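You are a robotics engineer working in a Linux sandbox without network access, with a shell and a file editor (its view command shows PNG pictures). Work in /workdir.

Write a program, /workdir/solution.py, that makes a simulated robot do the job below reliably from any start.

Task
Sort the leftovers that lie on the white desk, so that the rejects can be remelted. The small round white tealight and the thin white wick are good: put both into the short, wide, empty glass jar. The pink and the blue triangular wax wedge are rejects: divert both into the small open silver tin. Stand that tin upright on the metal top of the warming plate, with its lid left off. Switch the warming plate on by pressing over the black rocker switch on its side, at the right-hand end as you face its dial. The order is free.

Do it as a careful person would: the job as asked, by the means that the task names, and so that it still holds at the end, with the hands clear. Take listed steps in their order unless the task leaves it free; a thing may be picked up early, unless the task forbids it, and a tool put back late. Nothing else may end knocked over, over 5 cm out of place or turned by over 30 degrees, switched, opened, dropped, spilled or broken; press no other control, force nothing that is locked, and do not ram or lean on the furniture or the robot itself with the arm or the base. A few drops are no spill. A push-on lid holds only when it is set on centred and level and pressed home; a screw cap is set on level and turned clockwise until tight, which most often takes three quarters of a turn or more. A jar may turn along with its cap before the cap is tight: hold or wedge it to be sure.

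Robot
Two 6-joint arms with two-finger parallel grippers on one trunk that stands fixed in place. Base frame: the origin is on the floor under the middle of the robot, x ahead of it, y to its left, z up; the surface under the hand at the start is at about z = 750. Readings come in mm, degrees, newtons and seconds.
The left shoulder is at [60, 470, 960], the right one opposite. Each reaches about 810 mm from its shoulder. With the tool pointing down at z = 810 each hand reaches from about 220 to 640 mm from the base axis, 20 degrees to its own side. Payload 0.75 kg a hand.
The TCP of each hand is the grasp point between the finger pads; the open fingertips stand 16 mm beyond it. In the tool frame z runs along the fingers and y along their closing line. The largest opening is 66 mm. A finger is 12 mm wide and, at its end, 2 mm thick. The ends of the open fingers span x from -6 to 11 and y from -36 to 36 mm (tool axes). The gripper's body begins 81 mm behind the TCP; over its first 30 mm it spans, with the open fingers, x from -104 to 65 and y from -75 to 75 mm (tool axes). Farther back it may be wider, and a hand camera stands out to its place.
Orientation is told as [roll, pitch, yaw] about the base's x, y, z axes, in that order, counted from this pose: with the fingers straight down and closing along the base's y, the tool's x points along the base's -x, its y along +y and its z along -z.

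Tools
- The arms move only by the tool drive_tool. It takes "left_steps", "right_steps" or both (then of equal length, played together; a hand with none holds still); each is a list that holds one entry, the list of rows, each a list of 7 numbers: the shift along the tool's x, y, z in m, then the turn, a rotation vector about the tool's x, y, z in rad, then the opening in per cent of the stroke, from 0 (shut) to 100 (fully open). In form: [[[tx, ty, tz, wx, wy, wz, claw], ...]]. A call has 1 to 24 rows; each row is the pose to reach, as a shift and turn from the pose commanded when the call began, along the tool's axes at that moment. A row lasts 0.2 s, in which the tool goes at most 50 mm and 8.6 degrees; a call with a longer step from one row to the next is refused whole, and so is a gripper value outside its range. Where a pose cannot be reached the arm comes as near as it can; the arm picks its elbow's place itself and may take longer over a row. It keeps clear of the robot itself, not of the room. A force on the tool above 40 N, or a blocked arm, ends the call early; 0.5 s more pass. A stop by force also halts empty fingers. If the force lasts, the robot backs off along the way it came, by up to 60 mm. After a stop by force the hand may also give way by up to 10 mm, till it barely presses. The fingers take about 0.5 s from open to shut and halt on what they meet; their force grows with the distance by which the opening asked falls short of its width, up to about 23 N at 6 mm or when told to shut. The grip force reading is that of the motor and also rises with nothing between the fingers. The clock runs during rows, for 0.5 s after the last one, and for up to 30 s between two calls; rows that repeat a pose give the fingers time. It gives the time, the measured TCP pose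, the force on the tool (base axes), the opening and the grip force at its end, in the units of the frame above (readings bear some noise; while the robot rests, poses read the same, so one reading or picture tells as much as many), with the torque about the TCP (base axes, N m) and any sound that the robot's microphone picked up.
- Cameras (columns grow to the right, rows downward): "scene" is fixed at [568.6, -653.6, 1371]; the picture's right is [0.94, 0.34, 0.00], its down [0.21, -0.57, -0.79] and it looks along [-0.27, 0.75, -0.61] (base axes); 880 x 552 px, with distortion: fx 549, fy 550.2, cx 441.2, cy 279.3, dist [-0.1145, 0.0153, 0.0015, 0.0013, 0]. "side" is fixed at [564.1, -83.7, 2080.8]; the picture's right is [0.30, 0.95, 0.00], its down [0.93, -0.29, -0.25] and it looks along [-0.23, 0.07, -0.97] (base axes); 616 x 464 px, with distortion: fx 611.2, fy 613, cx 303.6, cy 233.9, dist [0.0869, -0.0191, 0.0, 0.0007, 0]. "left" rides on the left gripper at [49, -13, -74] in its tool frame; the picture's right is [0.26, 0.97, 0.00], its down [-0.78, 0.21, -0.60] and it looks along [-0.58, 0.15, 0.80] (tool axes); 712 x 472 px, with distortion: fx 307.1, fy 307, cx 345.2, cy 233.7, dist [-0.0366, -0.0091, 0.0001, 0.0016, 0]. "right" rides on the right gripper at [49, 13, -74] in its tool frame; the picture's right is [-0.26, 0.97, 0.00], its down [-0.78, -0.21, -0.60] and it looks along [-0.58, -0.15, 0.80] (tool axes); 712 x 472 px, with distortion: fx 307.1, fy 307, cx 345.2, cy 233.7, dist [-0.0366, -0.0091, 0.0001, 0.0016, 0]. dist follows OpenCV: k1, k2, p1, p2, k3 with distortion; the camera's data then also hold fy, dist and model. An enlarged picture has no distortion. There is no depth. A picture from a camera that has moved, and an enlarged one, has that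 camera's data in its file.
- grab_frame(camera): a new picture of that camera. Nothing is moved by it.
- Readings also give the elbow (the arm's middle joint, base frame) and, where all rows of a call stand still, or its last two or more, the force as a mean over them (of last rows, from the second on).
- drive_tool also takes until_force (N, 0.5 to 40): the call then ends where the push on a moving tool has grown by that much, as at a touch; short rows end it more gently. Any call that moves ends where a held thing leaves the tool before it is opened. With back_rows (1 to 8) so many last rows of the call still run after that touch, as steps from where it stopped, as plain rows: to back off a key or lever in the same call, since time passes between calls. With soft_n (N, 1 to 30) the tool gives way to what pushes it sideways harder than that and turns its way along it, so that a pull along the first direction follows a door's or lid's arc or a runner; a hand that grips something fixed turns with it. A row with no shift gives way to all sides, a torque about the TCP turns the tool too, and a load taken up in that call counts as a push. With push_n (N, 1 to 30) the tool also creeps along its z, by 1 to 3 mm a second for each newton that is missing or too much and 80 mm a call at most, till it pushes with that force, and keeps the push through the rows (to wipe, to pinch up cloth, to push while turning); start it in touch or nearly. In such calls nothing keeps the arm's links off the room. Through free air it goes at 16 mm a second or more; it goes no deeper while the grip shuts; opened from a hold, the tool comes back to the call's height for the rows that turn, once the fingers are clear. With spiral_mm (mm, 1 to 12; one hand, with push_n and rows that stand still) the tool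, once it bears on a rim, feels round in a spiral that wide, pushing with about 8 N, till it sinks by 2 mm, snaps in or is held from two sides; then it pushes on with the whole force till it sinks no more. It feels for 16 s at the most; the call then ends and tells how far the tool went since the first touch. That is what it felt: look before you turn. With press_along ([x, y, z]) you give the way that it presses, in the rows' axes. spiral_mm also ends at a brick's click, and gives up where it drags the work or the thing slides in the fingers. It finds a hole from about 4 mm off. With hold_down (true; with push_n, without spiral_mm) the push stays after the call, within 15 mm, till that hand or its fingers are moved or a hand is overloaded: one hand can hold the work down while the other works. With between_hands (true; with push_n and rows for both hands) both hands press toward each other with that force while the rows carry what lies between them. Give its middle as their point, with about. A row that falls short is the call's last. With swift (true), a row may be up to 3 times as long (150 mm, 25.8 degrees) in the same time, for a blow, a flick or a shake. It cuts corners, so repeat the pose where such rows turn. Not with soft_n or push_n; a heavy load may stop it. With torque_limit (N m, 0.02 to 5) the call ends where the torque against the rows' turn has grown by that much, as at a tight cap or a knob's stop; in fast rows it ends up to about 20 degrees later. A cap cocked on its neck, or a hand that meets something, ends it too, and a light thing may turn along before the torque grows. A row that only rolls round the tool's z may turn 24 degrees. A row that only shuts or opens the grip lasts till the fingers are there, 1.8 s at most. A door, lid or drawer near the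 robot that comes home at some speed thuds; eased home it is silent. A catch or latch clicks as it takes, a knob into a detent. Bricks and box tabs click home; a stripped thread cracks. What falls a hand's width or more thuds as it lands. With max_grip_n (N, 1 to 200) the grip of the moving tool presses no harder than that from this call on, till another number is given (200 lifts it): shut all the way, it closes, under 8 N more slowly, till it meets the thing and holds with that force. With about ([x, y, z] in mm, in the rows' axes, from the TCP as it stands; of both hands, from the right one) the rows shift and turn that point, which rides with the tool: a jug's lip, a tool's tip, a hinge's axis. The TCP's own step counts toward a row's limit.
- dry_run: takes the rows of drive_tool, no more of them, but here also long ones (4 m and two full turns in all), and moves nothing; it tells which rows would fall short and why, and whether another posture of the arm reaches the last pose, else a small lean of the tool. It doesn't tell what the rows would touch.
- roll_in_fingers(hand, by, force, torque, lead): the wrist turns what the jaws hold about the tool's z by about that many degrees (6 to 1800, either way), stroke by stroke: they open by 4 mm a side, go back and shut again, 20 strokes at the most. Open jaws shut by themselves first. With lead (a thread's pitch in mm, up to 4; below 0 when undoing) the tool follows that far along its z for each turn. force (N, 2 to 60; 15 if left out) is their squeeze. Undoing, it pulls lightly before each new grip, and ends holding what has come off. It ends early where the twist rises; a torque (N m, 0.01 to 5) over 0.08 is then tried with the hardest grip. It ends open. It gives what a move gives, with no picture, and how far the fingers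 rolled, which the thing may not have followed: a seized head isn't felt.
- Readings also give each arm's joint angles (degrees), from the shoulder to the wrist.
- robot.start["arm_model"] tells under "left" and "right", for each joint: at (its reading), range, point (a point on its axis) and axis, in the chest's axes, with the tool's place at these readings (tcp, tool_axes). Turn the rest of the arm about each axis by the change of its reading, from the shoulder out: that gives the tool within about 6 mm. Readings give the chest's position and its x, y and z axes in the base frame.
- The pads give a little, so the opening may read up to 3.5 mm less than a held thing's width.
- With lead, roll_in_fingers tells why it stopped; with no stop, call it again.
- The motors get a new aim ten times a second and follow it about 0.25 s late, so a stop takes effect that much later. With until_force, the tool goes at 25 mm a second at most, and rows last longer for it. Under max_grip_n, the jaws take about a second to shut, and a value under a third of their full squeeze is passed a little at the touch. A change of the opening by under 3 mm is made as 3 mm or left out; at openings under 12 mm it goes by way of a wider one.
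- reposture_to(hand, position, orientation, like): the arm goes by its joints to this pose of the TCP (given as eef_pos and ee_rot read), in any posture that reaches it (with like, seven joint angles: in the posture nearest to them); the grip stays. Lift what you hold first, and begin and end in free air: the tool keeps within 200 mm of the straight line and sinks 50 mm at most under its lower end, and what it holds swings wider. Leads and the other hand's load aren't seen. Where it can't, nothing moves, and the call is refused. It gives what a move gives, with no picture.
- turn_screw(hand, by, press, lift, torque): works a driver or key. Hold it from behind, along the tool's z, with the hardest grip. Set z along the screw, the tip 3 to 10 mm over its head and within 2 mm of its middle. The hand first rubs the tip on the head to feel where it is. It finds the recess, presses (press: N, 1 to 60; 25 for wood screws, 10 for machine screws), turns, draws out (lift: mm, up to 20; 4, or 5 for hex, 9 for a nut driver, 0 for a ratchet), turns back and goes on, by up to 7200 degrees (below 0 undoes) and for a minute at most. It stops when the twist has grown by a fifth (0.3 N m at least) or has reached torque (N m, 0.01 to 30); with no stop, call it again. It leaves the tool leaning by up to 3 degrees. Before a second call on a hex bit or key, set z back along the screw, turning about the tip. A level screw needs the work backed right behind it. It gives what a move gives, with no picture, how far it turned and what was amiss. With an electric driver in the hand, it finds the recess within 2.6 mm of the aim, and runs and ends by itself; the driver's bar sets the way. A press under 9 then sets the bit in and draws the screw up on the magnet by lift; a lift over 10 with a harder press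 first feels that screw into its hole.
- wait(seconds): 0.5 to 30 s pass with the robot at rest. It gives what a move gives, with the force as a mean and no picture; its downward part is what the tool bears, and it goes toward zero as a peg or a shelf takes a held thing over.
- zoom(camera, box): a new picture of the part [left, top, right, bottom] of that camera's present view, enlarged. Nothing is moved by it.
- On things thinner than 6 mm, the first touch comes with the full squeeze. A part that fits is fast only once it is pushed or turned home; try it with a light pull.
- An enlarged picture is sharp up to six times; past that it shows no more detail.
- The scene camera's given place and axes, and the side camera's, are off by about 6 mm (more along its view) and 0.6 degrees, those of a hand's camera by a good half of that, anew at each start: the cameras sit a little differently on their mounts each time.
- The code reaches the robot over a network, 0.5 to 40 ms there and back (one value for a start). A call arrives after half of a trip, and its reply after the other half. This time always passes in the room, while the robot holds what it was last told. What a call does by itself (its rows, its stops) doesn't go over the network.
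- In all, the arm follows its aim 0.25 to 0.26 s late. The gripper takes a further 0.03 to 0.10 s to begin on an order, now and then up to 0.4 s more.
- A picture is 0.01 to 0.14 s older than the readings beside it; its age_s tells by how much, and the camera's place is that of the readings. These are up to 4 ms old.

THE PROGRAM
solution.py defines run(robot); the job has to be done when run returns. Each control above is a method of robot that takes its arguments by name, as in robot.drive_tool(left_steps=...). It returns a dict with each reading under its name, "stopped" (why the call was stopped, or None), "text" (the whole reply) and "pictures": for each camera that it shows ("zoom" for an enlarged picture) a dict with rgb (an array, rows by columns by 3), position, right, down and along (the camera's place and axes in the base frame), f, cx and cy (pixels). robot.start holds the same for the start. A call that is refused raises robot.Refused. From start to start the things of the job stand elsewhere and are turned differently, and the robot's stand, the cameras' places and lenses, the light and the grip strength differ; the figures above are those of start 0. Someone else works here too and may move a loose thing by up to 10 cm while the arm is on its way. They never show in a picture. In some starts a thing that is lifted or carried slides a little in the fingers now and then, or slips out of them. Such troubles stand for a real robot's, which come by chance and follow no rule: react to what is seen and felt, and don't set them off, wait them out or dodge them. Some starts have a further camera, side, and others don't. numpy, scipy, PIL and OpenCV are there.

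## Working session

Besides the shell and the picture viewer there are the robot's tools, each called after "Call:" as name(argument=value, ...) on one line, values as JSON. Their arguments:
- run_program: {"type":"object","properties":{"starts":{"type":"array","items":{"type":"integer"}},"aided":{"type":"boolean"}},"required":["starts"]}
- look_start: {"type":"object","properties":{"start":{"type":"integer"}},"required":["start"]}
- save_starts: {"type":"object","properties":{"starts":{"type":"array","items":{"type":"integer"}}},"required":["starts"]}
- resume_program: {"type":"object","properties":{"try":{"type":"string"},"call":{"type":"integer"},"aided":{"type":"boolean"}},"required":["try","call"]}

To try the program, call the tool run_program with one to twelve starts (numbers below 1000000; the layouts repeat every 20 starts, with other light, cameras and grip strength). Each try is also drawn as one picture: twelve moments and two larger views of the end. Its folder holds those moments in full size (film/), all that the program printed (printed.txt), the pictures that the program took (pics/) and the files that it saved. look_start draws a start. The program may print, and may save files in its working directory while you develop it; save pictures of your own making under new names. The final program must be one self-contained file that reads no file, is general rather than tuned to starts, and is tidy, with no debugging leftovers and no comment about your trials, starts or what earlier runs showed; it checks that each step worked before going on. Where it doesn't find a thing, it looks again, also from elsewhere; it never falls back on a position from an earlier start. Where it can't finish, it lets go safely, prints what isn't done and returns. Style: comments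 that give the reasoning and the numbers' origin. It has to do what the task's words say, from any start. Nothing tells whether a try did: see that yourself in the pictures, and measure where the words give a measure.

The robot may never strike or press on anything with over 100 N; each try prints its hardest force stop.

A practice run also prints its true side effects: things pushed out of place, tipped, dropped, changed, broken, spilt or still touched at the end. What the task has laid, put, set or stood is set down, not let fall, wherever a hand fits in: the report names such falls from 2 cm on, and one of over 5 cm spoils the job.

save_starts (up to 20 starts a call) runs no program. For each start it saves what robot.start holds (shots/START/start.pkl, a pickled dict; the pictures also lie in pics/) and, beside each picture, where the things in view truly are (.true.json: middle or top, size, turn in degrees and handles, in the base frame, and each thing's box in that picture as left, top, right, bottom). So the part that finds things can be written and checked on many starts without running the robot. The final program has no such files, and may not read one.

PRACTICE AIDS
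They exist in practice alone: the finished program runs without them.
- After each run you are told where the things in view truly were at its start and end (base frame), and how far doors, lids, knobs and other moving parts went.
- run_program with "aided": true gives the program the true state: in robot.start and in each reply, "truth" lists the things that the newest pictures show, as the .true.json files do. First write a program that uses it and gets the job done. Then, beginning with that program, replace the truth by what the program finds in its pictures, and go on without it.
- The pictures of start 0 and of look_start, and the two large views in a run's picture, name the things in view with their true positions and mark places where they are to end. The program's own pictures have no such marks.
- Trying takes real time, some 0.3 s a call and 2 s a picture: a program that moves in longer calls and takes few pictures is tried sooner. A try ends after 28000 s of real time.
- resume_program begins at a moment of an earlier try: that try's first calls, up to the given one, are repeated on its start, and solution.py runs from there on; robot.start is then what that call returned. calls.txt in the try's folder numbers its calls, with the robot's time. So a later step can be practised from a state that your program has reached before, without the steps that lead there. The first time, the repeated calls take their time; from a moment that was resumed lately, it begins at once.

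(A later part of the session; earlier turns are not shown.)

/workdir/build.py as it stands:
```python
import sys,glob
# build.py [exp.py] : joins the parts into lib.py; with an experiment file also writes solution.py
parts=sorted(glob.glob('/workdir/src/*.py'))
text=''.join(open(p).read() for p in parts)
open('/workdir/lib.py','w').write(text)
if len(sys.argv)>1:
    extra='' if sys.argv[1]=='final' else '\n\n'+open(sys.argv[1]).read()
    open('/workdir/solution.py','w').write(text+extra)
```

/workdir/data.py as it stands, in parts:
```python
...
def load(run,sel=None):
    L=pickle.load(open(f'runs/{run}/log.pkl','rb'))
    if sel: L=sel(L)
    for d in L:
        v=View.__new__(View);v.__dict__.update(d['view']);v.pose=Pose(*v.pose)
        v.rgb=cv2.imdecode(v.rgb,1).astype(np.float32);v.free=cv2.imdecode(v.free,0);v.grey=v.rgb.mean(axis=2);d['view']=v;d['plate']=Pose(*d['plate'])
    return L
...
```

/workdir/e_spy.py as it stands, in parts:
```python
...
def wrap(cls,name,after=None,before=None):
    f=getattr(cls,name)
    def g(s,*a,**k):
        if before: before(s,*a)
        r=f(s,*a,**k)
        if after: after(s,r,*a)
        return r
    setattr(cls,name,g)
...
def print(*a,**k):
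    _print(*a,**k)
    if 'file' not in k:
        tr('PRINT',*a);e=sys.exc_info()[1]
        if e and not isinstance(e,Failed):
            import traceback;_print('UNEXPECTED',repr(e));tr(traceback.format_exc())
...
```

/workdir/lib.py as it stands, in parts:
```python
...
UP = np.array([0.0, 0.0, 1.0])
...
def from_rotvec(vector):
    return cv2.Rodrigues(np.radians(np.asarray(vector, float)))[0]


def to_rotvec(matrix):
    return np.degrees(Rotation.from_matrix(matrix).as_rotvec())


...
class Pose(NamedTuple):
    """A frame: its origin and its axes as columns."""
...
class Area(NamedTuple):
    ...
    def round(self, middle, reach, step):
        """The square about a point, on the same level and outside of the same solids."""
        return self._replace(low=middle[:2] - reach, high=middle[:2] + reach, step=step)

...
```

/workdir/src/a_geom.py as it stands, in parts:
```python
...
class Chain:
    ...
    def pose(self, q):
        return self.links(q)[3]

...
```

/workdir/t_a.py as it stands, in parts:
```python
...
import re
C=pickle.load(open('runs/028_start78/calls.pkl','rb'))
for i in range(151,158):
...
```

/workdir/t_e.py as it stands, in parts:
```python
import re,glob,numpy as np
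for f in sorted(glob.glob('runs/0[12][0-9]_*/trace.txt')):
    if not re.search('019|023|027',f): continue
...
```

Call:
run_program(starts=[200,322,444,565,686,707,828,949,1010,2034,3056,4078])

```text
start 200: the program ran to its end; ended at 319 s after 198 calls; force stops 0; side effects: none; picture: runs/029_start200/film.png
truly, at the start (base frame, mm): tealight middle [469.0, -263.0, 758.0], turned 18.0 degrees; empty candle jar middle [261.0, -263.0, 794.0], turned -127.0 degrees; waxed wick middle [369.0, -97.0, 758.0], turned 71.0 degrees; wax wedge middle [228.0, 14.0, 753.0], turned 103.0 degrees; candle tin middle [311.0, 115.0, 775.0], turned 10.0 degrees; wax wedge middle [397.0, 288.0, 753.0], turned 59.0 degrees; warming plate top [537.0, 159.0, 862.0], turned -82.0 degrees; warming plate switch middle [568.0, 6.0, 806.0], turned to -0.0 degrees (shut 0.0, open 24.0); warming plate dial middle [452.0, 125.0, 795.0], turned to 0.0 degrees (shut 0.0, open 210.0); candle tin lid middle [550.0, -320.0, 755.0], turned -90.0 degrees; warming plate middle [541.0, 151.0, 806.0], turned -82.0 degrees; waxy wick holder middle [680.0, -150.0, 754.0], turned -90.0 degrees; front box flap middle [771.0, -19.0, 974.0], turned to 181.1 degrees (shut 0.0, open 200.0)
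truly, at the end (base frame, mm): tealight middle [257.0, -267.0, 765.0], turned 33.0 degrees; empty candle jar middle [261.0, -263.0, 794.0], turned -127.0 degrees; waxed wick middle [259.0, -268.0, 806.0], turned -133.0 degrees; wax wedge middle [533.0, 167.0, 869.0], turned -8.0 degrees; candle tin middle [538.0, 161.0, 887.0], turned 132.0 degrees; wax wedge middle [530.0, 161.0, 875.0], turned 129.0 degrees; warming plate top [537.0, 159.0, 862.0], turned -82.0 degrees; warming plate switch middle [568.0, 6.0, 806.0], turned to 24.0 degrees (shut 0.0, open 24.0); heat gun switch middle [508.0, 491.0, 803.0], turned to -0.0 degrees (shut 0.0, open 24.0); heat gun middle [500.0, 452.0, 774.0], turned -103.0 degrees; heat gun cord middle [548.0, 701.0, 947.0]; wax wedge middle [261.0, 720.0, 753.0], turned 50.0 degrees; candle tin lid middle [550.0, -320.0, 755.0], turned -90.0 degrees; wax wedge middle [214.0, 726.0, 753.0], turned -75.0 degrees; wax wedge middle [303.0, 755.0, 753.0], turned -80.0 degrees; wax wedge middle [243.0, 760.0, 753.0], turned 110.0 degrees
truly, parts that move: warming plate switch turns from 0 (shut) to 24 (open) degrees: -0 at the start, -0 to 24 on the way, 24 at the end; warming plate dial turns from 0 (shut) to 210 (open) degrees: 0 at the start, 0 to 0 on the way, 0 at the end; front box flap turns from 0 (shut) to 200 (open) degrees: 181.1 at the start, 181.1 to 181.1 on the way, 181.1 at the end; heat gun switch turns from 0 (shut) to 24 (open) degrees: -0 at the start, -0 to -0 on the way, -0 at the end; left box flap turns from 0 (shut) to 200 (open) degrees: 158.1 at the start, 158.1 to 158.1 on the way, 158.1 at the end; tare key slides from 0 (shut) to 2 (open) mm: -0 at the start, -0 to -0 on the way, -0 at the end
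All done.

start 322: the program ran to its end; ended at 362 s after 231 calls; force stops 0; side effects: none; picture: runs/029_start322/film.png
truly, at the start (base frame, mm): tealight middle [476.0, -278.0, 758.0], turned 103.0 degrees; empty candle jar middle [354.0, -305.0, 794.0], turned 157.0 degrees; waxed wick middle [222.0, -224.0, 758.0], turned -91.0 degrees; wax wedge middle [282.0, 77.0, 753.0], turned -171.0 degrees; candle tin middle [213.0, 27.0, 775.0], turned 167.0 degrees; wax wedge middle [322.0, 157.0, 753.0], turned -133.0 degrees; warming plate top [487.0, 109.0, 862.0], turned -82.0 degrees; warming plate switch middle [518.0, -44.0, 806.0], turned to -0.0 degrees (shut 0.0, open 24.0); warming plate dial middle [402.0, 75.0, 795.0], turned to 0.0 degrees (shut 0.0, open 210.0); candle tin lid middle [500.0, -370.0, 755.0], turned -90.0 degrees; warming plate middle [491.0, 101.0, 806.0], turned -82.0 degrees
truly, at the end (base frame, mm): tealight middle [350.0, -307.0, 765.0], turned 105.0 degrees; empty candle jar middle [354.0, -305.0, 794.0], turned 157.0 degrees; waxed wick middle [347.0, -311.0, 806.0], turned 175.0 degrees; wax wedge middle [483.0, 109.0, 869.0], turned 90.0 degrees; candle tin middle [484.0, 107.0, 887.0], turned -104.0 degrees; wax wedge middle [482.0, 106.0, 875.0], turned 74.0 degrees; warming plate top [487.0, 109.0, 862.0], turned -82.0 degrees; warming plate switch middle [518.0, -44.0, 806.0], turned to 24.0 degrees (shut 0.0, open 24.0); heat gun switch middle [458.0, 441.0, 803.0], turned to -0.0 degrees (shut 0.0, open 24.0); heat gun cord middle [498.0, 651.0, 947.0]; heat gun middle [450.0, 402.0, 774.0], turned -103.0 degrees; candle tin lid middle [500.0, -370.0, 755.0], turned -90.0 degrees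; wax wedge middle [211.0, 670.0, 753.0], turned 50.0 degrees; wax wedge middle [253.0, 705.0, 753.0], turned -80.0 degrees; wax wedge middle [164.0, 676.0, 753.0], turned -75.0 degrees; wax wedge middle [193.0, 710.0, 753.0], turned 110.0 degrees
truly, parts that move: warming plate switch turns from 0 (shut) to 24 (open) degrees: -0 at the start, -0 to 24 on the way, 24 at the end; warming plate dial turns from 0 (shut) to 210 (open) degrees: 0 at the start, 0 to 0 on the way, 0 at the end; front box flap turns from 0 (shut) to 200 (open) degrees: 181.1 at the start, 181.1 to 181.1 on the way, 181.1 at the end; heat gun switch turns from 0 (shut) to 24 (open) degrees: -0 at the start, -0 to -0 on the way, -0 at the end; tare key slides from 0 (shut) to 2 (open) mm: -0 at the start, -0 to -0 on the way, -0 at the end
All done.

start 444: the program ran to its end; ended at 380 s after 244 calls; force stops 0; side effects: none; picture: runs/029_start444/film.png
truly, at the start (base frame, mm): tealight middle [433.0, -256.0, 758.0], turned -115.0 degrees; empty candle jar middle [308.0, -186.0, 794.0], turned -109.0 degrees; waxed wick middle [227.0, -106.0, 758.0], turned -100.0 degrees; wax wedge middle [303.0, -2.0, 753.0], turned 157.0 degrees; candle tin middle [348.0, 121.0, 775.0], turned -26.0 degrees; wax wedge middle [343.0, 218.0, 753.0], turned 26.0 degrees; warming plate top [537.0, 159.0, 862.0], turned -82.0 degrees; warming plate switch middle [568.0, 5.0, 806.0], turned to -0.0 degrees (shut 0.0, open 24.0); warming plate dial middle [452.0, 125.0, 795.0], turned to 0.0 degrees (shut 0.0, open 210.0); warming plate middle [541.0, 151.0, 806.0], turned -82.0 degrees; heat gun middle [500.0, 452.0, 774.0], turned -103.0 degrees; heat gun switch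 middle [508.0, 490.0, 803.0], turned to -0.0 degrees (shut 0.0, open 24.0); candle tin lid middle [550.0, -320.0, 755.0], turned -90.0 degrees; front box flap middle [771.0, -19.0, 974.0], turned to 181.1 degrees (shut 0.0, open 200.0); waxy wick holder middle [680.0, -150.0, 754.0], turned -90.0 degrees
truly, at the end (base frame, mm): tealight middle [314.0, -192.0, 765.0], turned -97.0 degrees; empty candle jar middle [307.0, -186.0, 794.0], turned -109.0 degrees; waxed wick middle [296.0, -185.0, 820.0], turned 178.0 degrees; wax wedge middle [536.0, 162.0, 869.0], turned 163.0 degrees; candle tin middle [536.0, 159.0, 887.0], turned 0.0 degrees; wax wedge middle [532.0, 159.0, 875.0], turned 90.0 degrees; warming plate top [537.0, 159.0, 862.0], turned -82.0 degrees; warming plate switch middle [568.0, 5.0, 806.0], turned to 24.0 degrees (shut 0.0, open 24.0); heat gun switch middle [508.0, 490.0, 803.0], turned to -0.0 degrees (shut 0.0, open 24.0); heat gun middle [500.0, 452.0, 774.0], turned -103.0 degrees; heat gun cord middle [548.0, 701.0, 947.0]; candle tin lid middle [550.0, -320.0, 755.0], turned -90.0 degrees; wax wedge middle [261.0, 720.0, 753.0], turned 50.0 degrees; wax wedge middle [214.0, 726.0, 753.0], turned -75.0 degrees; wax wedge middle [243.0, 760.0, 753.0], turned 110.0 degrees; wax wedge middle [191.0, 765.0, 753.0], turned 160.0 degrees
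truly, parts that move: warming plate switch turns from 0 (shut) to 24 (open) degrees: -0 at the start, -0 to 24 on the way, 24 at the end; warming plate dial turns from 0 (shut) to 210 (open) degrees: 0 at the start, 0 to 0 on the way, 0 at the end; heat gun switch turns from 0 (shut) to 24 (open) degrees: -0 at the start, -0 to -0 on the way, -0 at the end; front box flap turns from 0 (shut) to 200 (open) degrees: 181.1 at the start, 181.1 to 181.1 on the way, 181.1 at the end; tare key slides from 0 (shut) to 2 (open) mm: -0 at the start, -0 to -0 on the way, -0 at the end; left box flap turns from 0 (shut) to 200 (open) degrees: 158.1 at the start, 158.1 to 158.1 on the way, 158.1 at the end
All done.

start 565: the program ran to its end; ended at 320 s after 199 calls; force stops 0; side effects: none; picture: runs/029_start565/film.png
truly, at the start (base frame, mm): tealight middle [501.0, -178.0, 758.0], turned 108.0 degrees; empty candle jar middle [288.0, -158.0, 794.0], turned -159.0 degrees; waxed wick middle [436.0, -91.0, 758.0], turned -18.0 degrees; wax wedge middle [338.0, -11.0, 753.0], turned -96.0 degrees; candle tin middle [271.0, 120.0, 775.0], turned 120.0 degrees; wax wedge middle [290.0, 223.0, 753.0], turned -167.0 degrees; warming plate top [537.0, 159.0, 862.0], turned -82.0 degrees; warming plate switch middle [568.0, 6.0, 806.0], turned to -0.0 degrees (shut 0.0, open 24.0); warming plate dial middle [452.0, 125.0, 795.0], turned to 0.0 degrees (shut 0.0, open 210.0); warming plate middle [541.0, 151.0, 806.0], turned -82.0 degrees; heat gun middle [500.0, 452.0, 774.0], turned -103.0 degrees; heat gun switch middle [508.0, 491.0, 803.0], turned to -0.0 degrees (shut 0.0, open 24.0); candle tin lid middle [550.0, -320.0, 755.0], turned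 -90.0 degrees; waxy wick holder middle [680.0, -150.0, 754.0], turned -90.0 degrees; front box flap middle [771.0, -19.0, 974.0], turned to 181.1 degrees (shut 0.0, open 200.0)
truly, at the end (base frame, mm): tealight middle [284.0, -143.0, 765.0], turned 124.0 degrees; empty candle jar middle [288.0, -158.0, 794.0], turned -159.0 degrees; waxed wick middle [291.0, -167.0, 819.0], turned -75.0 degrees; wax wedge middle [537.0, 159.0, 869.0], turned -134.0 degrees; candle tin middle [538.0, 159.0, 887.0], turned -134.0 degrees; wax wedge middle [538.0, 159.0, 875.0], turned -133.0 degrees; warming plate top [537.0, 159.0, 862.0], turned -82.0 degrees; warming plate switch middle [568.0, 6.0, 806.0], turned to 24.0 degrees (shut 0.0, open 24.0); heat gun switch middle [508.0, 491.0, 803.0], turned to -0.0 degrees (shut 0.0, open 24.0); heat gun middle [500.0, 452.0, 774.0], turned -103.0 degrees; heat gun cord middle [548.0, 701.0, 947.0]; wax wedge middle [261.0, 720.0, 753.0], turned 50.0 degrees; candle tin lid middle [550.0, -320.0, 755.0], turned -90.0 degrees; wax wedge middle [214.0, 726.0, 753.0], turned -75.0 degrees; wax wedge middle [303.0, 755.0, 753.0], turned -80.0 degrees; wax wedge middle [243.0, 760.0, 753.0], turned 110.0 degrees
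truly, parts that move: warming plate switch turns from 0 (shut) to 24 (open) degrees: -0 at the start, -0 to 24 on the way, 24 at the end; warming plate dial turns from 0 (shut) to 210 (open) degrees: 0 at the start, 0 to 0 on the way, 0 at the end; heat gun switch turns from 0 (shut) to 24 (open) degrees: -0 at the start, -0 to -0 on the way, -0 at the end; front box flap turns from 0 (shut) to 200 (open) degrees: 181.1 at the start, 181.1 to 181.1 on the way, 181.1 at the end; left box flap turns from 0 (shut) to 200 (open) degrees: 158.1 at the start, 158.1 to 158.1 on the way, 158.1 at the end; tare key slides from 0 (shut) to 2 (open) mm: -0 at the start, -0 to -0 on the way, -0 at the end
All done.

start 686: the program ran to its end; ended at 414 s after 272 calls; force stops 0; side effects: none; picture: runs/029_start686/film.png
truly, at the start (base frame, mm): tealight middle [457.0, -180.0, 758.0], turned -84.0 degrees; empty candle jar middle [303.0, -279.0, 794.0], turned -133.0 degrees; waxed wick middle [277.0, -127.0, 758.0], turned -13.0 degrees; wax wedge middle [354.0, -71.0, 753.0], turned 170.0 degrees; candle tin middle [264.0, -37.0, 775.0], turned 72.0 degrees; wax wedge middle [219.0, 76.0, 753.0], turned 139.0 degrees; warming plate top [537.0, 109.0, 862.0], turned -82.0 degrees; warming plate switch middle [568.0, -44.0, 806.0], turned to -0.0 degrees (shut 0.0, open 24.0); warming plate dial middle [452.0, 75.0, 795.0], turned to 0.0 degrees (shut 0.0, open 210.0); warming plate middle [541.0, 101.0, 806.0], turned -82.0 degrees; candle tin lid middle [550.0, -370.0, 755.0], turned -90.0 degrees; waxy wick holder middle [680.0, -200.0, 754.0], turned -90.0 degrees; front box flap middle [771.0, -69.0, 974.0], turned to 181.1 degrees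 (shut 0.0, open 200.0)
truly, at the end (base frame, mm): tealight middle [299.0, -280.0, 765.0], turned -84.0 degrees; empty candle jar middle [303.0, -279.0, 794.0], turned -132.0 degrees; waxed wick middle [298.0, -279.0, 806.0], turned 179.0 degrees; wax wedge middle [540.0, 113.0, 869.0], turned -65.0 degrees; candle tin middle [537.0, 109.0, 887.0], turned 104.0 degrees; wax wedge middle [547.0, 112.0, 875.0], turned -112.0 degrees; warming plate top [537.0, 109.0, 862.0], turned -82.0 degrees; warming plate switch middle [568.0, -44.0, 806.0], turned to 24.0 degrees (shut 0.0, open 24.0); heat gun switch middle [508.0, 441.0, 803.0], turned to -0.0 degrees (shut 0.0, open 24.0); heat gun cord middle [548.0, 651.0, 947.0]; heat gun middle [500.0, 402.0, 774.0], turned -103.0 degrees; wax wedge middle [261.0, 670.0, 753.0], turned 50.0 degrees; candle tin lid middle [550.0, -370.0, 755.0], turned -90.0 degrees; plastic spoon middle [65.0, 638.0, 752.0], turned -165.0 degrees
truly, parts that move: warming plate switch turns from 0 (shut) to 24 (open) degrees: -0 at the start, -0 to 24 on the way, 24 at the end; warming plate dial turns from 0 (shut) to 210 (open) degrees: 0 at the start, 0 to 0 on the way, 0 at the end; front box flap turns from 0 (shut) to 200 (open) degrees: 181.1 at the start, 181.1 to 181.1 on the way, 181.1 at the end; heat gun switch turns from 0 (shut) to 24 (open) degrees: -0 at the start, -0 to -0 on the way, -0 at the end; left box flap turns from 0 (shut) to 200 (open) degrees: 158.1 at the start, 158.1 to 158.1 on the way, 158.1 at the end; tare key slides from 0 (shut) to 2 (open) mm: -0 at the start, -0 to -0 on the way, -0 at the end
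pink wedge: the right arm stopped: stopped in row 4 (right hand): the held thing left the tool; the commanded pose is now the measured one
tin: the left arm stopped: stopped in row 6 (left hand): the held thing left the tool; the commanded pose is now the measured one
All done.

start 707: the program ran to its end; ended at 366 s after 228 calls; force stops 0; side effects: none; picture: runs/029_start707/film.png
truly, at the start (base frame, mm): tealight middle [467.0, -137.0, 758.0], turned -57.0 degrees; empty candle jar middle [223.0, -192.0, 794.0], turned -90.0 degrees; waxed wick middle [278.0, -126.0, 757.0], turned 79.0 degrees; wax wedge middle [267.0, -13.0, 753.0], turned 173.0 degrees; candle tin middle [306.0, 86.0, 775.0], turned 176.0 degrees; wax wedge middle [350.0, 329.0, 753.0], turned -52.0 degrees; warming plate top [537.0, 159.0, 862.0], turned -82.0 degrees; warming plate switch middle [568.0, 5.0, 806.0], turned to -0.0 degrees (shut 0.0, open 24.0); warming plate dial middle [452.0, 125.0, 795.0], turned to 0.0 degrees (shut 0.0, open 210.0); warming plate middle [541.0, 151.0, 806.0], turned -82.0 degrees
truly, at the end (base frame, mm): tealight middle [225.0, -194.0, 765.0], turned -54.0 degrees; empty candle jar middle [223.0, -193.0, 794.0], turned -90.0 degrees; waxed wick middle [221.0, -197.0, 805.0], turned -89.0 degrees; wax wedge middle [536.0, 159.0, 869.0], turned 63.0 degrees; candle tin middle [536.0, 159.0, 887.0], turned 120.0 degrees; wax wedge middle [536.0, 159.0, 875.0], turned 62.0 degrees; warming plate top [537.0, 159.0, 862.0], turned -82.0 degrees; warming plate switch middle [568.0, 5.0, 806.0], turned to 24.0 degrees (shut 0.0, open 24.0); heat gun switch middle [508.0, 490.0, 803.0], turned to -0.0 degrees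 (shut 0.0, open 24.0); heat gun middle [500.0, 452.0, 774.0], turned -103.0 degrees; heat gun cord middle [548.0, 701.0, 947.0]; wax wedge middle [261.0, 720.0, 753.0], turned 50.0 degrees; candle tin lid middle [550.0, -320.0, 755.0], turned -90.0 degrees; wax wedge middle [214.0, 726.0, 753.0], turned -75.0 degrees; wax wedge middle [303.0, 755.0, 753.0], turned -80.0 degrees; wax wedge middle [243.0, 760.0, 753.0], turned 110.0 degrees
truly, parts that move: warming plate switch turns from 0 (shut) to 24 (open) degrees: -0 at the start, -0 to 24 on the way, 24 at the end; warming plate dial turns from 0 (shut) to 210 (open) degrees: 0 at the start, 0 to 0 on the way, 0 at the end; heat gun switch turns from 0 (shut) to 24 (open) degrees: -0 at the start, -0 to -0 on the way, -0 at the end; front box flap turns from 0 (shut) to 200 (open) degrees: 181.1 at the start, 181.1 to 181.1 on the way, 181.1 at the end; tare key slides from 0 (shut) to 2 (open) mm: -0 at the start, -0 to -0 on the way, -0 at the end; left box flap turns from 0 (shut) to 200 (open) degrees: 158.1 at the start, 158.1 to 158.1 on the way, 158.1 at the end
All done.

start 828: the program ran to its end; ended at 325 s after 210 calls; force stops 0; side effects: none; picture: runs/029_start828/film.png
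truly, at the start (base frame, mm): tealight middle [515.0, -130.0, 758.0], turned 29.0 degrees; empty candle jar middle [355.0, -364.0, 794.0], turned -40.0 degrees; waxed wick middle [423.0, -143.0, 758.0], turned 17.0 degrees; wax wedge middle [221.0, -54.0, 753.0], turned -108.0 degrees; candle tin middle [261.0, 43.0, 775.0], turned -22.0 degrees; wax wedge middle [255.0, 176.0, 753.0], turned -57.0 degrees; warming plate top [537.0, 109.0, 862.0], turned -82.0 degrees; warming plate switch middle [568.0, -45.0, 806.0], turned to -0.0 degrees (shut 0.0, open 24.0); warming plate dial middle [452.0, 75.0, 795.0], turned to 0.0 degrees (shut 0.0, open 210.0); warming plate middle [541.0, 101.0, 806.0], turned -82.0 degrees; candle tin lid middle [550.0, -370.0, 755.0], turned -90.0 degrees; heat gun middle [500.0, 402.0, 774.0], turned -103.0 degrees; waxy wick holder middle [680.0, -200.0, 754.0], turned -90.0 degrees; heat gun switch middle [508.0, 440.0, 803.0], turned to -0.0 degrees (shut 0.0, open 24.0)
truly, at the end (base frame, mm): tealight middle [359.0, -364.0, 765.0], turned 0.0 degrees; empty candle jar middle [356.0, -364.0, 794.0], turned -39.0 degrees; waxed wick middle [354.0, -367.0, 808.0], turned -136.0 degrees; wax wedge middle [533.0, 98.0, 869.0], turned -164.0 degrees; candle tin middle [536.0, 109.0, 887.0], turned 38.0 degrees; wax wedge middle [532.0, 106.0, 875.0], turned -20.0 degrees; warming plate top [537.0, 109.0, 862.0], turned -82.0 degrees; warming plate switch middle [568.0, -45.0, 806.0], turned to 24.0 degrees (shut 0.0, open 24.0); heat gun switch middle [508.0, 440.0, 803.0], turned to -0.0 degrees (shut 0.0, open 24.0); heat gun cord middle [548.0, 651.0, 947.0]; heat gun middle [500.0, 402.0, 774.0], turned -103.0 degrees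; wax wedge middle [261.0, 670.0, 753.0], turned 50.0 degrees; wax wedge middle [303.0, 705.0, 753.0], turned -80.0 degrees; wax wedge middle [214.0, 676.0, 753.0], turned -75.0 degrees; candle tin lid middle [550.0, -370.0, 755.0], turned -90.0 degrees; wax wedge middle [243.0, 710.0, 753.0], turned 110.0 degrees
truly, parts that move: warming plate switch turns from 0 (shut) to 24 (open) degrees: -0 at the start, -0 to 24 on the way, 24 at the end; warming plate dial turns from 0 (shut) to 210 (open) degrees: 0 at the start, 0 to 0 on the way, 0 at the end; heat gun switch turns from 0 (shut) to 24 (open) degrees: -0 at the start, -0 to -0 on the way, -0 at the end; front box flap turns from 0 (shut) to 200 (open) degrees: 181.1 at the start, 181.1 to 181.1 on the way, 181.1 at the end; tare key slides from 0 (shut) to 2 (open) mm: -0 at the start, -0 to -0 on the way, -0 at the end; left box flap turns from 0 (shut) to 200 (open) degrees: 158.1 at the start, 158.1 to 158.1 on the way, 158.1 at the end
All done.

start 949: the program ran to its end; ended at 325 s after 197 calls; force stops 0; side effects: none; picture: runs/029_start949/film.png
truly, at the start (base frame, mm): tealight middle [447.0, -151.0, 758.0], turned 101.0 degrees; empty candle jar middle [355.0, -305.0, 794.0], turned -117.0 degrees; waxed wick middle [234.0, -85.0, 758.0], turned 87.0 degrees; wax wedge middle [316.0, -33.0, 753.0], turned 126.0 degrees; candle tin middle [239.0, 56.0, 775.0], turned -107.0 degrees; wax wedge middle [299.0, 189.0, 753.0], turned 30.0 degrees; warming plate top [487.0, 159.0, 862.0], turned -82.0 degrees; warming plate switch middle [518.0, 5.0, 806.0], turned to -0.0 degrees (shut 0.0, open 24.0); warming plate dial middle [402.0, 125.0, 795.0], turned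 to 0.0 degrees (shut 0.0, open 210.0); warming plate middle [491.0, 151.0, 806.0], turned -82.0 degrees; candle tin lid middle [500.0, -320.0, 755.0], turned -90.0 degrees; front box flap middle [721.0, -19.0, 974.0], turned to 181.1 degrees (shut 0.0, open 200.0); waxy wick holder middle [630.0, -150.0, 754.0], turned -90.0 degrees; heat gun middle [450.0, 452.0, 774.0], turned -103.0 degrees
truly, at the end (base frame, mm): tealight middle [352.0, -307.0, 765.0], turned 85.0 degrees; empty candle jar middle [355.0, -305.0, 794.0], turned -117.0 degrees; waxed wick middle [352.0, -308.0, 806.0], turned -150.0 degrees; wax wedge middle [488.0, 159.0, 869.0], turned 62.0 degrees; candle tin middle [488.0, 159.0, 887.0], turned -76.0 degrees; wax wedge middle [487.0, 160.0, 875.0], turned -178.0 degrees; warming plate top [487.0, 159.0, 862.0], turned -82.0 degrees; warming plate switch middle [518.0, 5.0, 806.0], turned to 24.0 degrees (shut 0.0, open 24.0); heat gun switch middle [458.0, 490.0, 803.0], turned to -0.0 degrees (shut 0.0, open 24.0); heat gun middle [450.0, 452.0, 774.0], turned -103.0 degrees; heat gun cord middle [498.0, 701.0, 947.0]; candle tin lid middle [500.0, -320.0, 755.0], turned -90.0 degrees; wax wedge middle [211.0, 720.0, 753.0], turned 50.0 degrees; wax wedge middle [253.0, 755.0, 753.0], turned -80.0 degrees; wax wedge middle [164.0, 726.0, 753.0], turned -75.0 degrees; warming plate middle [491.0, 151.0, 806.0], turned -82.0 degrees
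truly, parts that move: warming plate switch turns from 0 (shut) to 24 (open) degrees: -0 at the start, -0 to 24 on the way, 24 at the end; warming plate dial turns from 0 (shut) to 210 (open) degrees: 0 at the start, 0 to 0 on the way, 0 at the end; front box flap turns from 0 (shut) to 200 (open) degrees: 181.1 at the start, 181.1 to 181.1 on the way, 181.1 at the end; heat gun switch turns from 0 (shut) to 24 (open) degrees: -0 at the start, -0 to -0 on the way, -0 at the end; left box flap turns from 0 (shut) to 200 (open) degrees: 158.1 at the start, 158.1 to 158.1 on the way, 158.1 at the end; tare key slides from 0 (shut) to 2 (open) mm: -0 at the start, -0 to -0 on the way, -0 at the end
All done.

start 1010: the program ran to its end; ended at 320 s after 201 calls; force stops 0; side effects: none; picture: runs/029_start1010/film.png
truly, at the start (base frame, mm): tealight middle [471.0, -302.0, 758.0], turned 128.0 degrees; empty candle jar middle [306.0, -314.0, 794.0], turned -98.0 degrees; waxed wick middle [361.0, 29.0, 758.0], turned 179.0 degrees; wax wedge middle [248.0, 84.0, 753.0], turned -152.0 degrees; candle tin middle [372.0, 94.0, 775.0], turned -107.0 degrees; wax wedge middle [379.0, 183.0, 753.0], turned -90.0 degrees; warming plate top [537.0, 159.0, 862.0], turned -82.0 degrees; warming plate switch middle [568.0, 5.0, 806.0], turned to -0.0 degrees (shut 0.0, open 24.0); warming plate dial middle [452.0, 125.0, 795.0], turned to 0.0 degrees (shut 0.0, open 210.0); warming plate middle [541.0, 151.0, 806.0], turned -82.0 degrees; candle tin lid middle [550.0, -320.0, 755.0], turned -90.0 degrees; heat gun middle [500.0, 452.0, 774.0], turned -103.0 degrees; heat gun switch middle [508.0, 490.0, 803.0], turned to -0.0 degrees (shut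 0.0, open 24.0)
truly, at the end (base frame, mm): tealight middle [303.0, -308.0, 765.0], turned 147.0 degrees; empty candle jar middle [306.0, -314.0, 794.0], turned -98.0 degrees; waxed wick middle [296.0, -322.0, 820.0], turned -147.0 degrees; wax wedge middle [534.0, 161.0, 869.0], turned 61.0 degrees; candle tin middle [534.0, 159.0, 887.0], turned -6.0 degrees; wax wedge middle [538.0, 154.0, 875.0], turned 172.0 degrees; warming plate top [537.0, 159.0, 862.0], turned -82.0 degrees; warming plate switch middle [568.0, 5.0, 806.0], turned to 24.0 degrees (shut 0.0, open 24.0); heat gun switch middle [508.0, 490.0, 803.0], turned to -0.0 degrees (shut 0.0, open 24.0); heat gun middle [500.0, 452.0, 774.0], turned -103.0 degrees; heat gun cord middle [548.0, 701.0, 947.0]; candle tin lid middle [550.0, -320.0, 755.0], turned -90.0 degrees; wax wedge middle [261.0, 720.0, 753.0], turned 50.0 degrees; wax wedge middle [214.0, 726.0, 753.0], turned -75.0 degrees; wax wedge middle [303.0, 755.0, 753.0], turned -80.0 degrees; wax wedge middle [243.0, 760.0, 753.0], turned 110.0 degrees
truly, parts that move: warming plate switch turns from 0 (shut) to 24 (open) degrees: -0 at the start, -0 to 24 on the way, 24 at the end; warming plate dial turns from 0 (shut) to 210 (open) degrees: 0 at the start, 0 to 0 on the way, 0 at the end; heat gun switch turns from 0 (shut) to 24 (open) degrees: -0 at the start, -0 to -0 on the way, -0 at the end; front box flap turns from 0 (shut) to 200 (open) degrees: 181.1 at the start, 181.1 to 181.1 on the way, 181.1 at the end; tare key slides from 0 (shut) to 2 (open) mm: -0 at the start, -0 to -0 on the way, -0 at the end; left box flap turns from 0 (shut) to 200 (open) degrees: 158.1 at the start, 158.1 to 158.1 on the way, 158.1 at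 the end
All done.

start 2034: the program ran to its end; ended at 330 s after 205 calls; force stops 0; side effects: none; picture: runs/029_start2034/film.png
truly, at the start (base frame, mm): tealight middle [451.0, -30.0, 758.0], turned -72.0 degrees; empty candle jar middle [267.0, -174.0, 794.0], turned 157.0 degrees; waxed wick middle [249.0, -56.0, 758.0], turned 66.0 degrees; wax wedge middle [400.0, 59.0, 753.0], turned 12.0 degrees; candle tin middle [306.0, 165.0, 775.0], turned 111.0 degrees; wax wedge middle [379.0, 343.0, 753.0], turned -131.0 degrees; warming plate top [537.0, 209.0, 862.0], turned -82.0 degrees; warming plate switch middle [568.0, 55.0, 806.0], turned to -0.0 degrees (shut 0.0, open 24.0); warming plate dial middle [452.0, 175.0, 795.0], turned to 0.0 degrees (shut 0.0, open 210.0); warming plate middle [541.0, 201.0, 806.0], turned -82.0 degrees; candle tin lid middle [550.0, -270.0, 755.0], turned -90.0 degrees; waxy wick holder middle [680.0, -100.0, 754.0], turned -90.0 degrees; front box flap middle [771.0, 31.0, 974.0], turned to 181.1 degrees (shut 0.0, open 200.0); heat gun middle [500.0, 502.0, 774.0], turned -103.0 degrees; heat gun switch middle [508.0, 540.0, 803.0], turned to -0.0 degrees (shut 0.0, open 24.0)
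truly, at the end (base frame, mm): tealight middle [267.0, -173.0, 765.0], turned -57.0 degrees; empty candle jar middle [267.0, -174.0, 794.0], turned 157.0 degrees; waxed wick middle [266.0, -186.0, 820.0], turned -91.0 degrees; wax wedge middle [539.0, 211.0, 869.0], turned -11.0 degrees; candle tin middle [539.0, 210.0, 887.0], turned 145.0 degrees; wax wedge middle [542.0, 201.0, 875.0], turned -121.0 degrees; warming plate top [537.0, 209.0, 862.0], turned -82.0 degrees; warming plate switch middle [568.0, 55.0, 806.0], turned to 24.0 degrees (shut 0.0, open 24.0); heat gun switch middle [508.0, 540.0, 803.0], turned to -0.0 degrees (shut 0.0, open 24.0); heat gun middle [500.0, 502.0, 774.0], turned -103.0 degrees; heat gun cord middle [549.0, 751.0, 947.0]; warming plate dial middle [452.0, 175.0, 795.0], turned to 0.0 degrees (shut 0.0, open 210.0); candle tin lid middle [550.0, -270.0, 755.0], turned -90.0 degrees; warming plate middle [541.0, 201.0, 806.0], turned -82.0 degrees; wax wedge middle [261.0, 770.0, 753.0], turned 50.0 degrees; wax wedge middle [214.0, 776.0, 753.0], turned -75.0 degrees
truly, parts that move: warming plate switch turns from 0 (shut) to 24 (open) degrees: -0 at the start, -0 to 24 on the way, 24 at the end; warming plate dial turns from 0 (shut) to 210 (open) degrees: 0 at the start, 0 to 0 on the way, 0 at the end; front box flap turns from 0 (shut) to 200 (open) degrees: 181.1 at the start, 181.1 to 181.1 on the way, 181.1 at the end; heat gun switch turns from 0 (shut) to 24 (open) degrees: -0 at the start, -0 to -0 on the way, -0 at the end; tare key slides from 0 (shut) to 2 (open) mm: -0 at the start, -0 to -0 on the way, -0 at the end; left box flap turns from 0 (shut) to 200 (open) degrees: 158.1 at the start, 158.1 to 158.1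 on the way, 158.1 at the end; fan rotor turns from 0 (shut) to 360 (open) degrees: 0 at the start, 0 to 0 on the way, 0 at the end
All done.

start 3056: the program ran to its end; ended at 346 s after 215 calls; force stops 0; side effects: none; picture: runs/029_start3056/film.png
truly, at the start (base frame, mm): tealight middle [565.0, -99.0, 758.0], turned 5.0 degrees; empty candle jar middle [279.0, -159.0, 794.0], turned 159.0 degrees; waxed wick middle [288.0, 31.0, 758.0], turned 11.0 degrees; wax wedge middle [259.0, 140.0, 753.0], turned 83.0 degrees; candle tin middle [345.0, 162.0, 775.0], turned 49.0 degrees; wax wedge middle [295.0, 379.0, 753.0], turned 159.0 degrees; warming plate top [537.0, 209.0, 862.0], turned -82.0 degrees; warming plate switch middle [568.0, 55.0, 806.0], turned to -0.0 degrees (shut 0.0, open 24.0); warming plate dial middle [452.0, 175.0, 795.0], turned to 0.0 degrees (shut 0.0, open 210.0); candle tin lid middle [550.0, -270.0, 755.0], turned -90.0 degrees; warming plate middle [541.0, 201.0, 806.0], turned -82.0 degrees; waxy wick holder middle [680.0, -100.0, 754.0], turned -90.0 degrees; front box flap middle [771.0, 31.0, 974.0], turned to 181.1 degrees (shut 0.0, open 200.0)
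truly, at the end (base frame, mm): tealight middle [283.0, -159.0, 765.0], turned 42.0 degrees; empty candle jar middle [279.0, -159.0, 794.0], turned 159.0 degrees; waxed wick middle [277.0, -174.0, 821.0], turned -92.0 degrees; wax wedge middle [531.0, 213.0, 869.0], turned 108.0 degrees; candle tin middle [537.0, 210.0, 887.0], turned 114.0 degrees; wax wedge middle [535.0, 209.0, 875.0], turned -160.0 degrees; warming plate top [537.0, 209.0, 862.0], turned -82.0 degrees; warming plate switch middle [568.0, 55.0, 806.0], turned to 24.0 degrees (shut 0.0, open 24.0); heat gun switch middle [508.0, 540.0, 803.0], turned to -0.0 degrees (shut 0.0, open 24.0); heat gun middle [500.0, 502.0, 774.0], turned -103.0 degrees; heat gun cord middle [549.0, 751.0, 947.0]; candle tin lid middle [550.0, -270.0, 755.0], turned -90.0 degrees; warming plate dial middle [452.0, 175.0, 795.0], turned to 0.0 degrees (shut 0.0, open 210.0); wax wedge middle [261.0, 770.0, 753.0], turned 50.0 degrees; warming plate middle [541.0, 201.0, 806.0], turned -82.0 degrees; wax wedge middle [214.0, 776.0, 753.0], turned -75.0 degrees
truly, parts that move: warming plate switch turns from 0 (shut) to 24 (open) degrees: -0 at the start, -0 to 24 on the way, 24 at the end; warming plate dial turns from 0 (shut) to 210 (open) degrees: 0 at the start, 0 to 0 on the way, 0 at the end; front box flap turns from 0 (shut) to 200 (open) degrees: 181.1 at the start, 181.1 to 181.1 on the way, 181.1 at the end; fan rotor turns from 0 (shut) to 360 (open) degrees: 0 at the start, 0 to 0 on the way, 0 at the end; heat gun switch turns from 0 (shut) to 24 (open) degrees: -0 at the start, -0 to -0 on the way, -0 at the end; tare key slides from 0 (shut) to 2 (open) mm: -0 at the start, -0 to -0 on the way, -0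 at the end; left box flap turns from 0 (shut) to 200 (open) degrees: 158.1 at the start, 158.1 to 158.1 on the way, 158.1 at the end
All done.

start 4078: the program ran to its end; ended at 309 s after 189 calls; force stops 0; side effects: none; picture: runs/029_start4078/film.png
truly, at the start (base frame, mm): tealight middle [497.0, -139.0, 758.0], turned 37.0 degrees; empty candle jar middle [338.0, -296.0, 794.0], turned -99.0 degrees; waxed wick middle [227.0, -116.0, 758.0], turned -82.0 degrees; wax wedge middle [218.0, 28.0, 753.0], turned -59.0 degrees; candle tin middle [341.0, 88.0, 775.0], turned 47.0 degrees; wax wedge middle [395.0, 304.0, 753.0], turned -60.0 degrees; warming plate top [537.0, 159.0, 862.0], turned -82.0 degrees; warming plate switch middle [568.0, 6.0, 806.0], turned to -0.0 degrees (shut 0.0, open 24.0); warming plate dial middle [452.0, 125.0, 795.0], turned to 0.0 degrees (shut 0.0, open 210.0); warming plate middle [541.0, 151.0, 806.0], turned -82.0 degrees; heat gun middle [500.0, 452.0, 774.0], turned -103.0 degrees
truly, at the end (base frame, mm): tealight middle [337.0, -295.0, 765.0], turned 38.0 degrees; empty candle jar middle [339.0, -295.0, 794.0], turned -99.0 degrees; waxed wick middle [336.0, -298.0, 806.0], turned -150.0 degrees; wax wedge middle [551.0, 150.0, 877.0], turned 121.0 degrees; candle tin middle [535.0, 160.0, 887.0], turned 151.0 degrees; wax wedge middle [548.0, 168.0, 877.0], turned 33.0 degrees; warming plate top [537.0, 159.0, 862.0], turned -82.0 degrees; warming plate switch middle [568.0, 6.0, 806.0], turned to 24.0 degrees (shut 0.0, open 24.0); heat gun switch middle [508.0, 491.0, 803.0], turned to -0.0 degrees (shut 0.0, open 24.0); heat gun middle [500.0, 452.0, 774.0], turned -103.0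 degrees; heat gun cord middle [548.0, 701.0, 947.0]; candle tin lid middle [550.0, -320.0, 755.0], turned -90.0 degrees; wax wedge middle [280.0, 798.0, 753.0], turned 10.0 degrees; warming plate dial middle [452.0, 125.0, 795.0], turned to 0.0 degrees (shut 0.0, open 210.0); warming plate middle [541.0, 151.0, 806.0], turned -82.0 degrees
truly, parts that move: warming plate switch turns from 0 (shut) to 24 (open) degrees: -0 at the start, -0 to 24 on the way, 24 at the end; warming plate dial turns from 0 (shut) to 210 (open) degrees: 0 at the start, 0 to 0 on the way, 0 at the end; heat gun switch turns from 0 (shut) to 24 (open) degrees: -0 at the start, -0 to -0 on the way, -0 at the end; front box flap turns from 0 (shut) to 200 (open) degrees: 181.1 at the start, 181.1 to 181.1 on the way, 181.1 at the end; tare key slides from 0 (shut) to 2 (open) mm: -0 at the start, -0 to -0 on the way, -0 at the end; left box flap turns from 0 (shut) to 200 (open) degrees: 158.1 at the start, 158.1 to 158.1 on the way, 158.1 at the end
All done.
```

View /workdir/runs/029_start686/film.png

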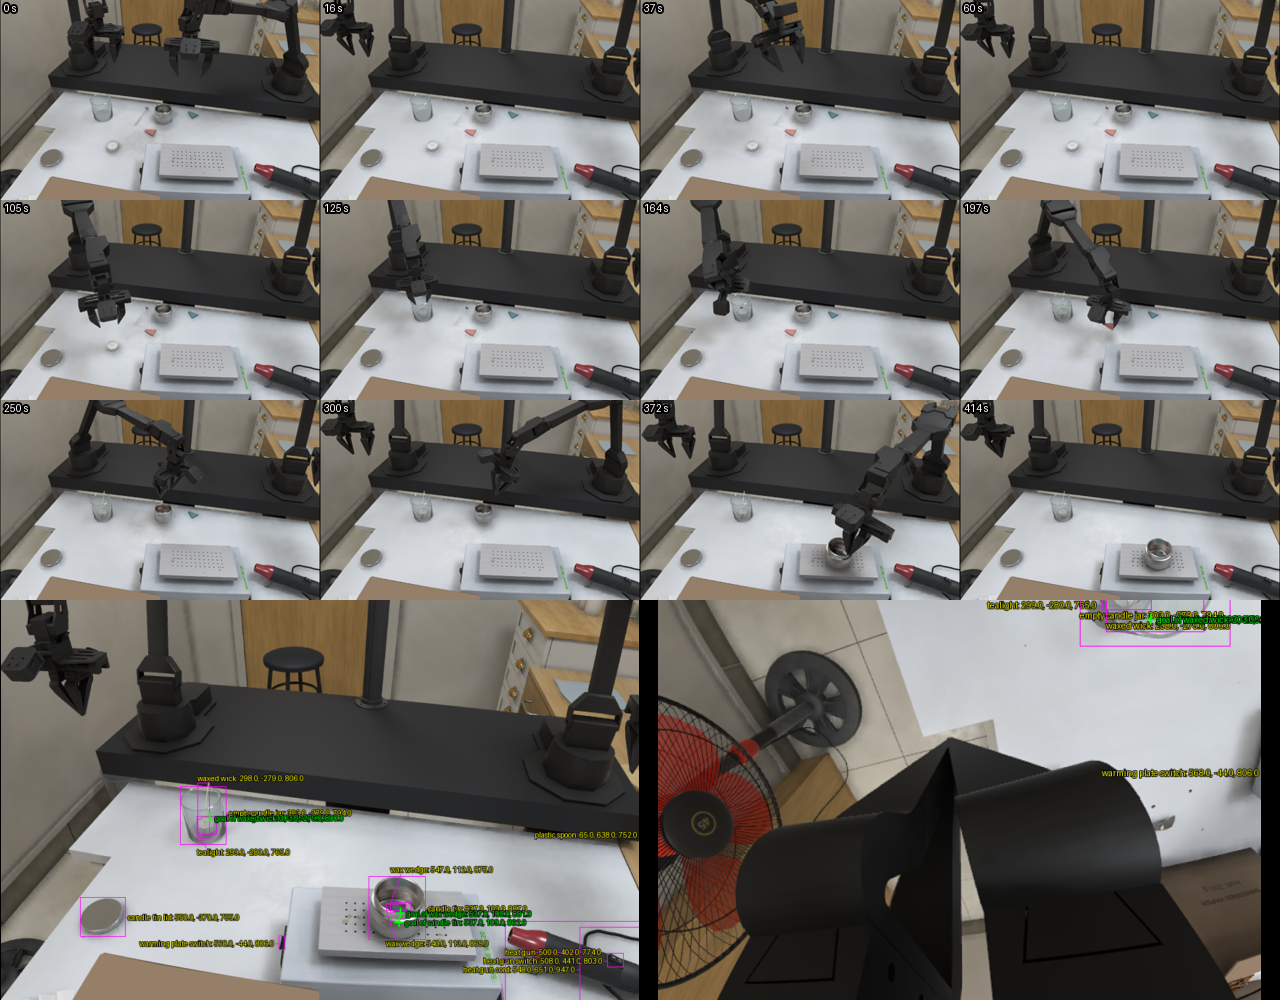

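```bash
cd /workdir; ls runs/029_start4078/ runs/029_start4078/film; ls runs/029_start4078/pics | grep png | tail -16 | tr '\n' ' '
```

```text
runs/029_start4078/:
calls.txt
film
film.png
pics
printed.txt
solution.py

runs/029_start4078/film:
00_0s.png
01_13s.png
02_32s.png
03_53s.png
04_72s.png
05_109s.png
06_132s.png
07_159s.png
08_194s.png
09_230s.png
10_271s.png
11_309s.png
140_left.png 144_left.png 151_left.png 153_left.png 156_left.png 168_left.png 170_left.png 171_left.png 175_left.png 181_left.png 183_left.png 186_left.png 199_left.png 202_right.png 215_zoom.png 219_left.png 
```

```bash
cd /workdir && python3 - <<'E'
import cv2,numpy as np
f=['156_left','175_left','181_left','199_left','219_left','215_zoom']
ims=[]
for n in f:
    i=cv2.imread(f'runs/029_start4078/pics/{n}.png')
    if 'zoom' not in n: i=i[:300,160:560]
    ims.append(cv2.resize(i,(400,300)))
cv2.imwrite('pics/a.png',np.vstack([np.hstack(ims[:3]),np.hstack(ims[3:])]))
E
```

```text
(no output)
```

View /workdir/pics/a.png

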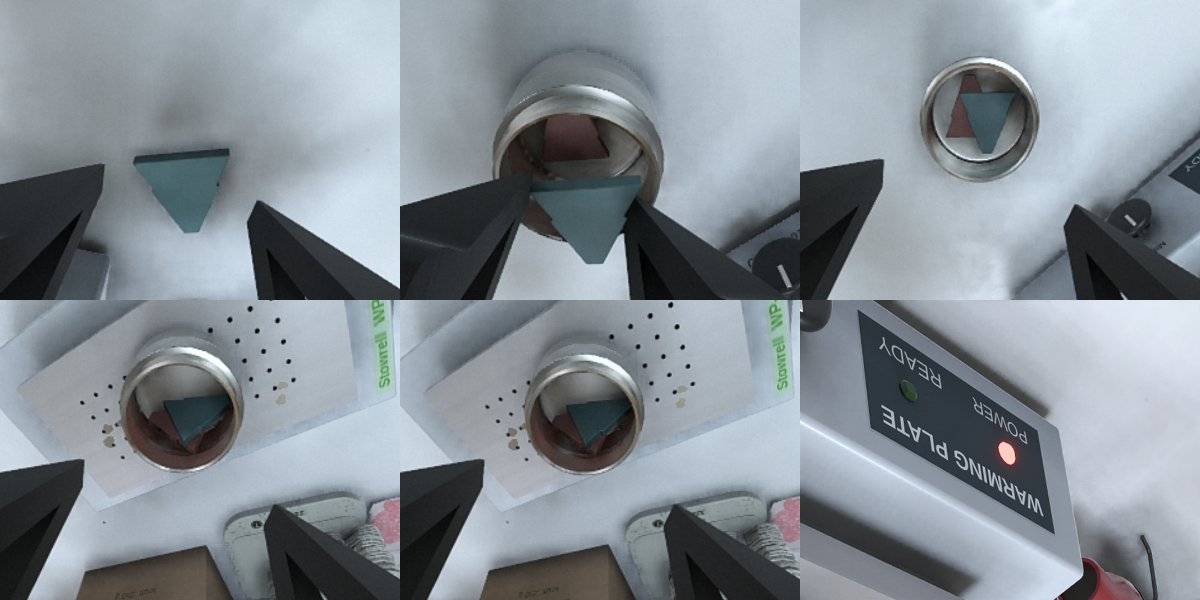

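```bash
cd /workdir && tail -32 runs/029_start4078/calls.txt | head -22 | cut -c1-260
```

```text
158 256.3 s grab_frame
159 257.9 s drive_tool
160 259.2 s drive_tool
161 261.0 s drive_tool
162 265.8 s drive_tool
163 267.0 s drive_tool
164 267.9 s drive_tool
165 268.9 s drive_tool
166 269.6 s drive_tool
167 271.0 s drive_tool
168 272.5 s drive_tool
169 276.3 s drive_tool
170 276.3 s grab_frame
171 279.3 s drive_tool
172 283.8 s drive_tool
173 283.8 s grab_frame
174 285.6 s drive_tool
175 287.0 s drive_tool
176 287.9 s drive_tool
177 288.8 s drive_tool
178 289.8 s drive_tool
179 290.7 s drive_tool
```

View /workdir/runs/029_start4078/film/10_271s.png

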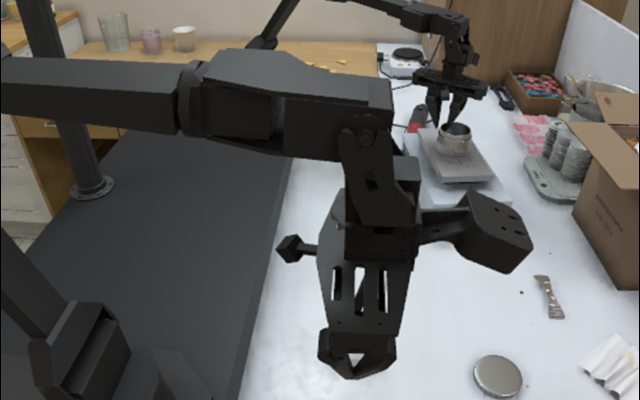

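```bash
cd /workdir && cat > t_h.py <<'E'
import pickle,glob,re,numpy as np
from lib import *
for f in sorted(glob.glob('runs/02[378]*/calls.pkl')):
    tr=open(f.replace('calls.pkl','trace.txt')).read().split('\n')
    i=[k for k,l in enumerate(tr) if re.search(r'plan \d+ tin',l)]
    if not i: continue
    t=tr[i[-1]:];a=int([l for l in t if 'picked' in l][0].split()[2]);b=int([l for l in t if 'letgo' in l][0].split()[2]);side=t[0].split()[4]
    C=pickle.load(open(f,'rb'));up=None;worst=0;turn=0
    for n,k,txt,cmd in C[a:b]:
        if n!='drive_tool' or side+'_steps' not in k: continue
        c=Pose(*cmd[0 if side=='left' else 1][0])
        if up is None: up=c.R.T@UP;R0=c.R
        for r in k[side+'_steps'][0]:
            R=c.R@from_rotvec(np.degrees(r[3:6]));worst=max(worst,np.degrees(np.arccos(np.clip((R@up)[2],-1,1))))
    print(f[9:16],t[0].split()[6],'%.0f°'%worst,'turn %.0f'%np.linalg.norm(to_rotvec(R0.T@R)),end=' | ')
E
python3 t_h.py
```

```text
start40 0 9° turn 58 | start41 0 5° turn 61 | start42 0 5° turn 74 | start43 0 2° turn 29 | start44 10 3° turn 29 | start47 0 8° turn 59 | start48 10 4° turn 59 | start53 0 7° turn 121 | start45 0 5° turn 89 | start46 20 3° turn 30 | start49 0 2° turn 30 | start50 10 3° turn 28 | start51 0 3° turn 43 | start54 0 4° turn 44 | start55 0 5° turn 121 | start56 0 3° turn 59 | start58 0 4° turn 105 | start59 10 3° turn 61 | start72 28 3° turn 30 | start77 28 4° turn 59 | start70 10 3° turn 29 | start71 0 4° turn 58 | start73 0 5° turn 106 | start74 0 2° turn 14 | start75 0 6° turn 59 | start76 0 2° turn 31 | start78 0 4° turn 91 | start79 -10 10° turn 165 | start81 0 5° turn 61 | start83 0 3° turn 29 | start92 28 3° turn 29 | start97 28 4° turn 59 | 
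```

```bash
cd /workdir && cat e_spy.py > e_tin.py && cat >> e_tin.py <<'E'
def after_drive(s,r,*a):
    j=JOB[0]
    if j.held and j.held[1]=='tin':
        s.robot.grab_frame(camera=s.side);T=SPY.T
        tr('   tin',len(CALLS),s.pose.p,round(s.opening,1),s.force,T['tin']['centre'],T['tin']['tilt'],[(T[n]['centre'],T[n]['tilt']) for n in('pink wedge','blue wedge')])
wrap(Arm,'drive',after_drive)
E
python3 build.py e_tin.py
```

```text
(no output)
```

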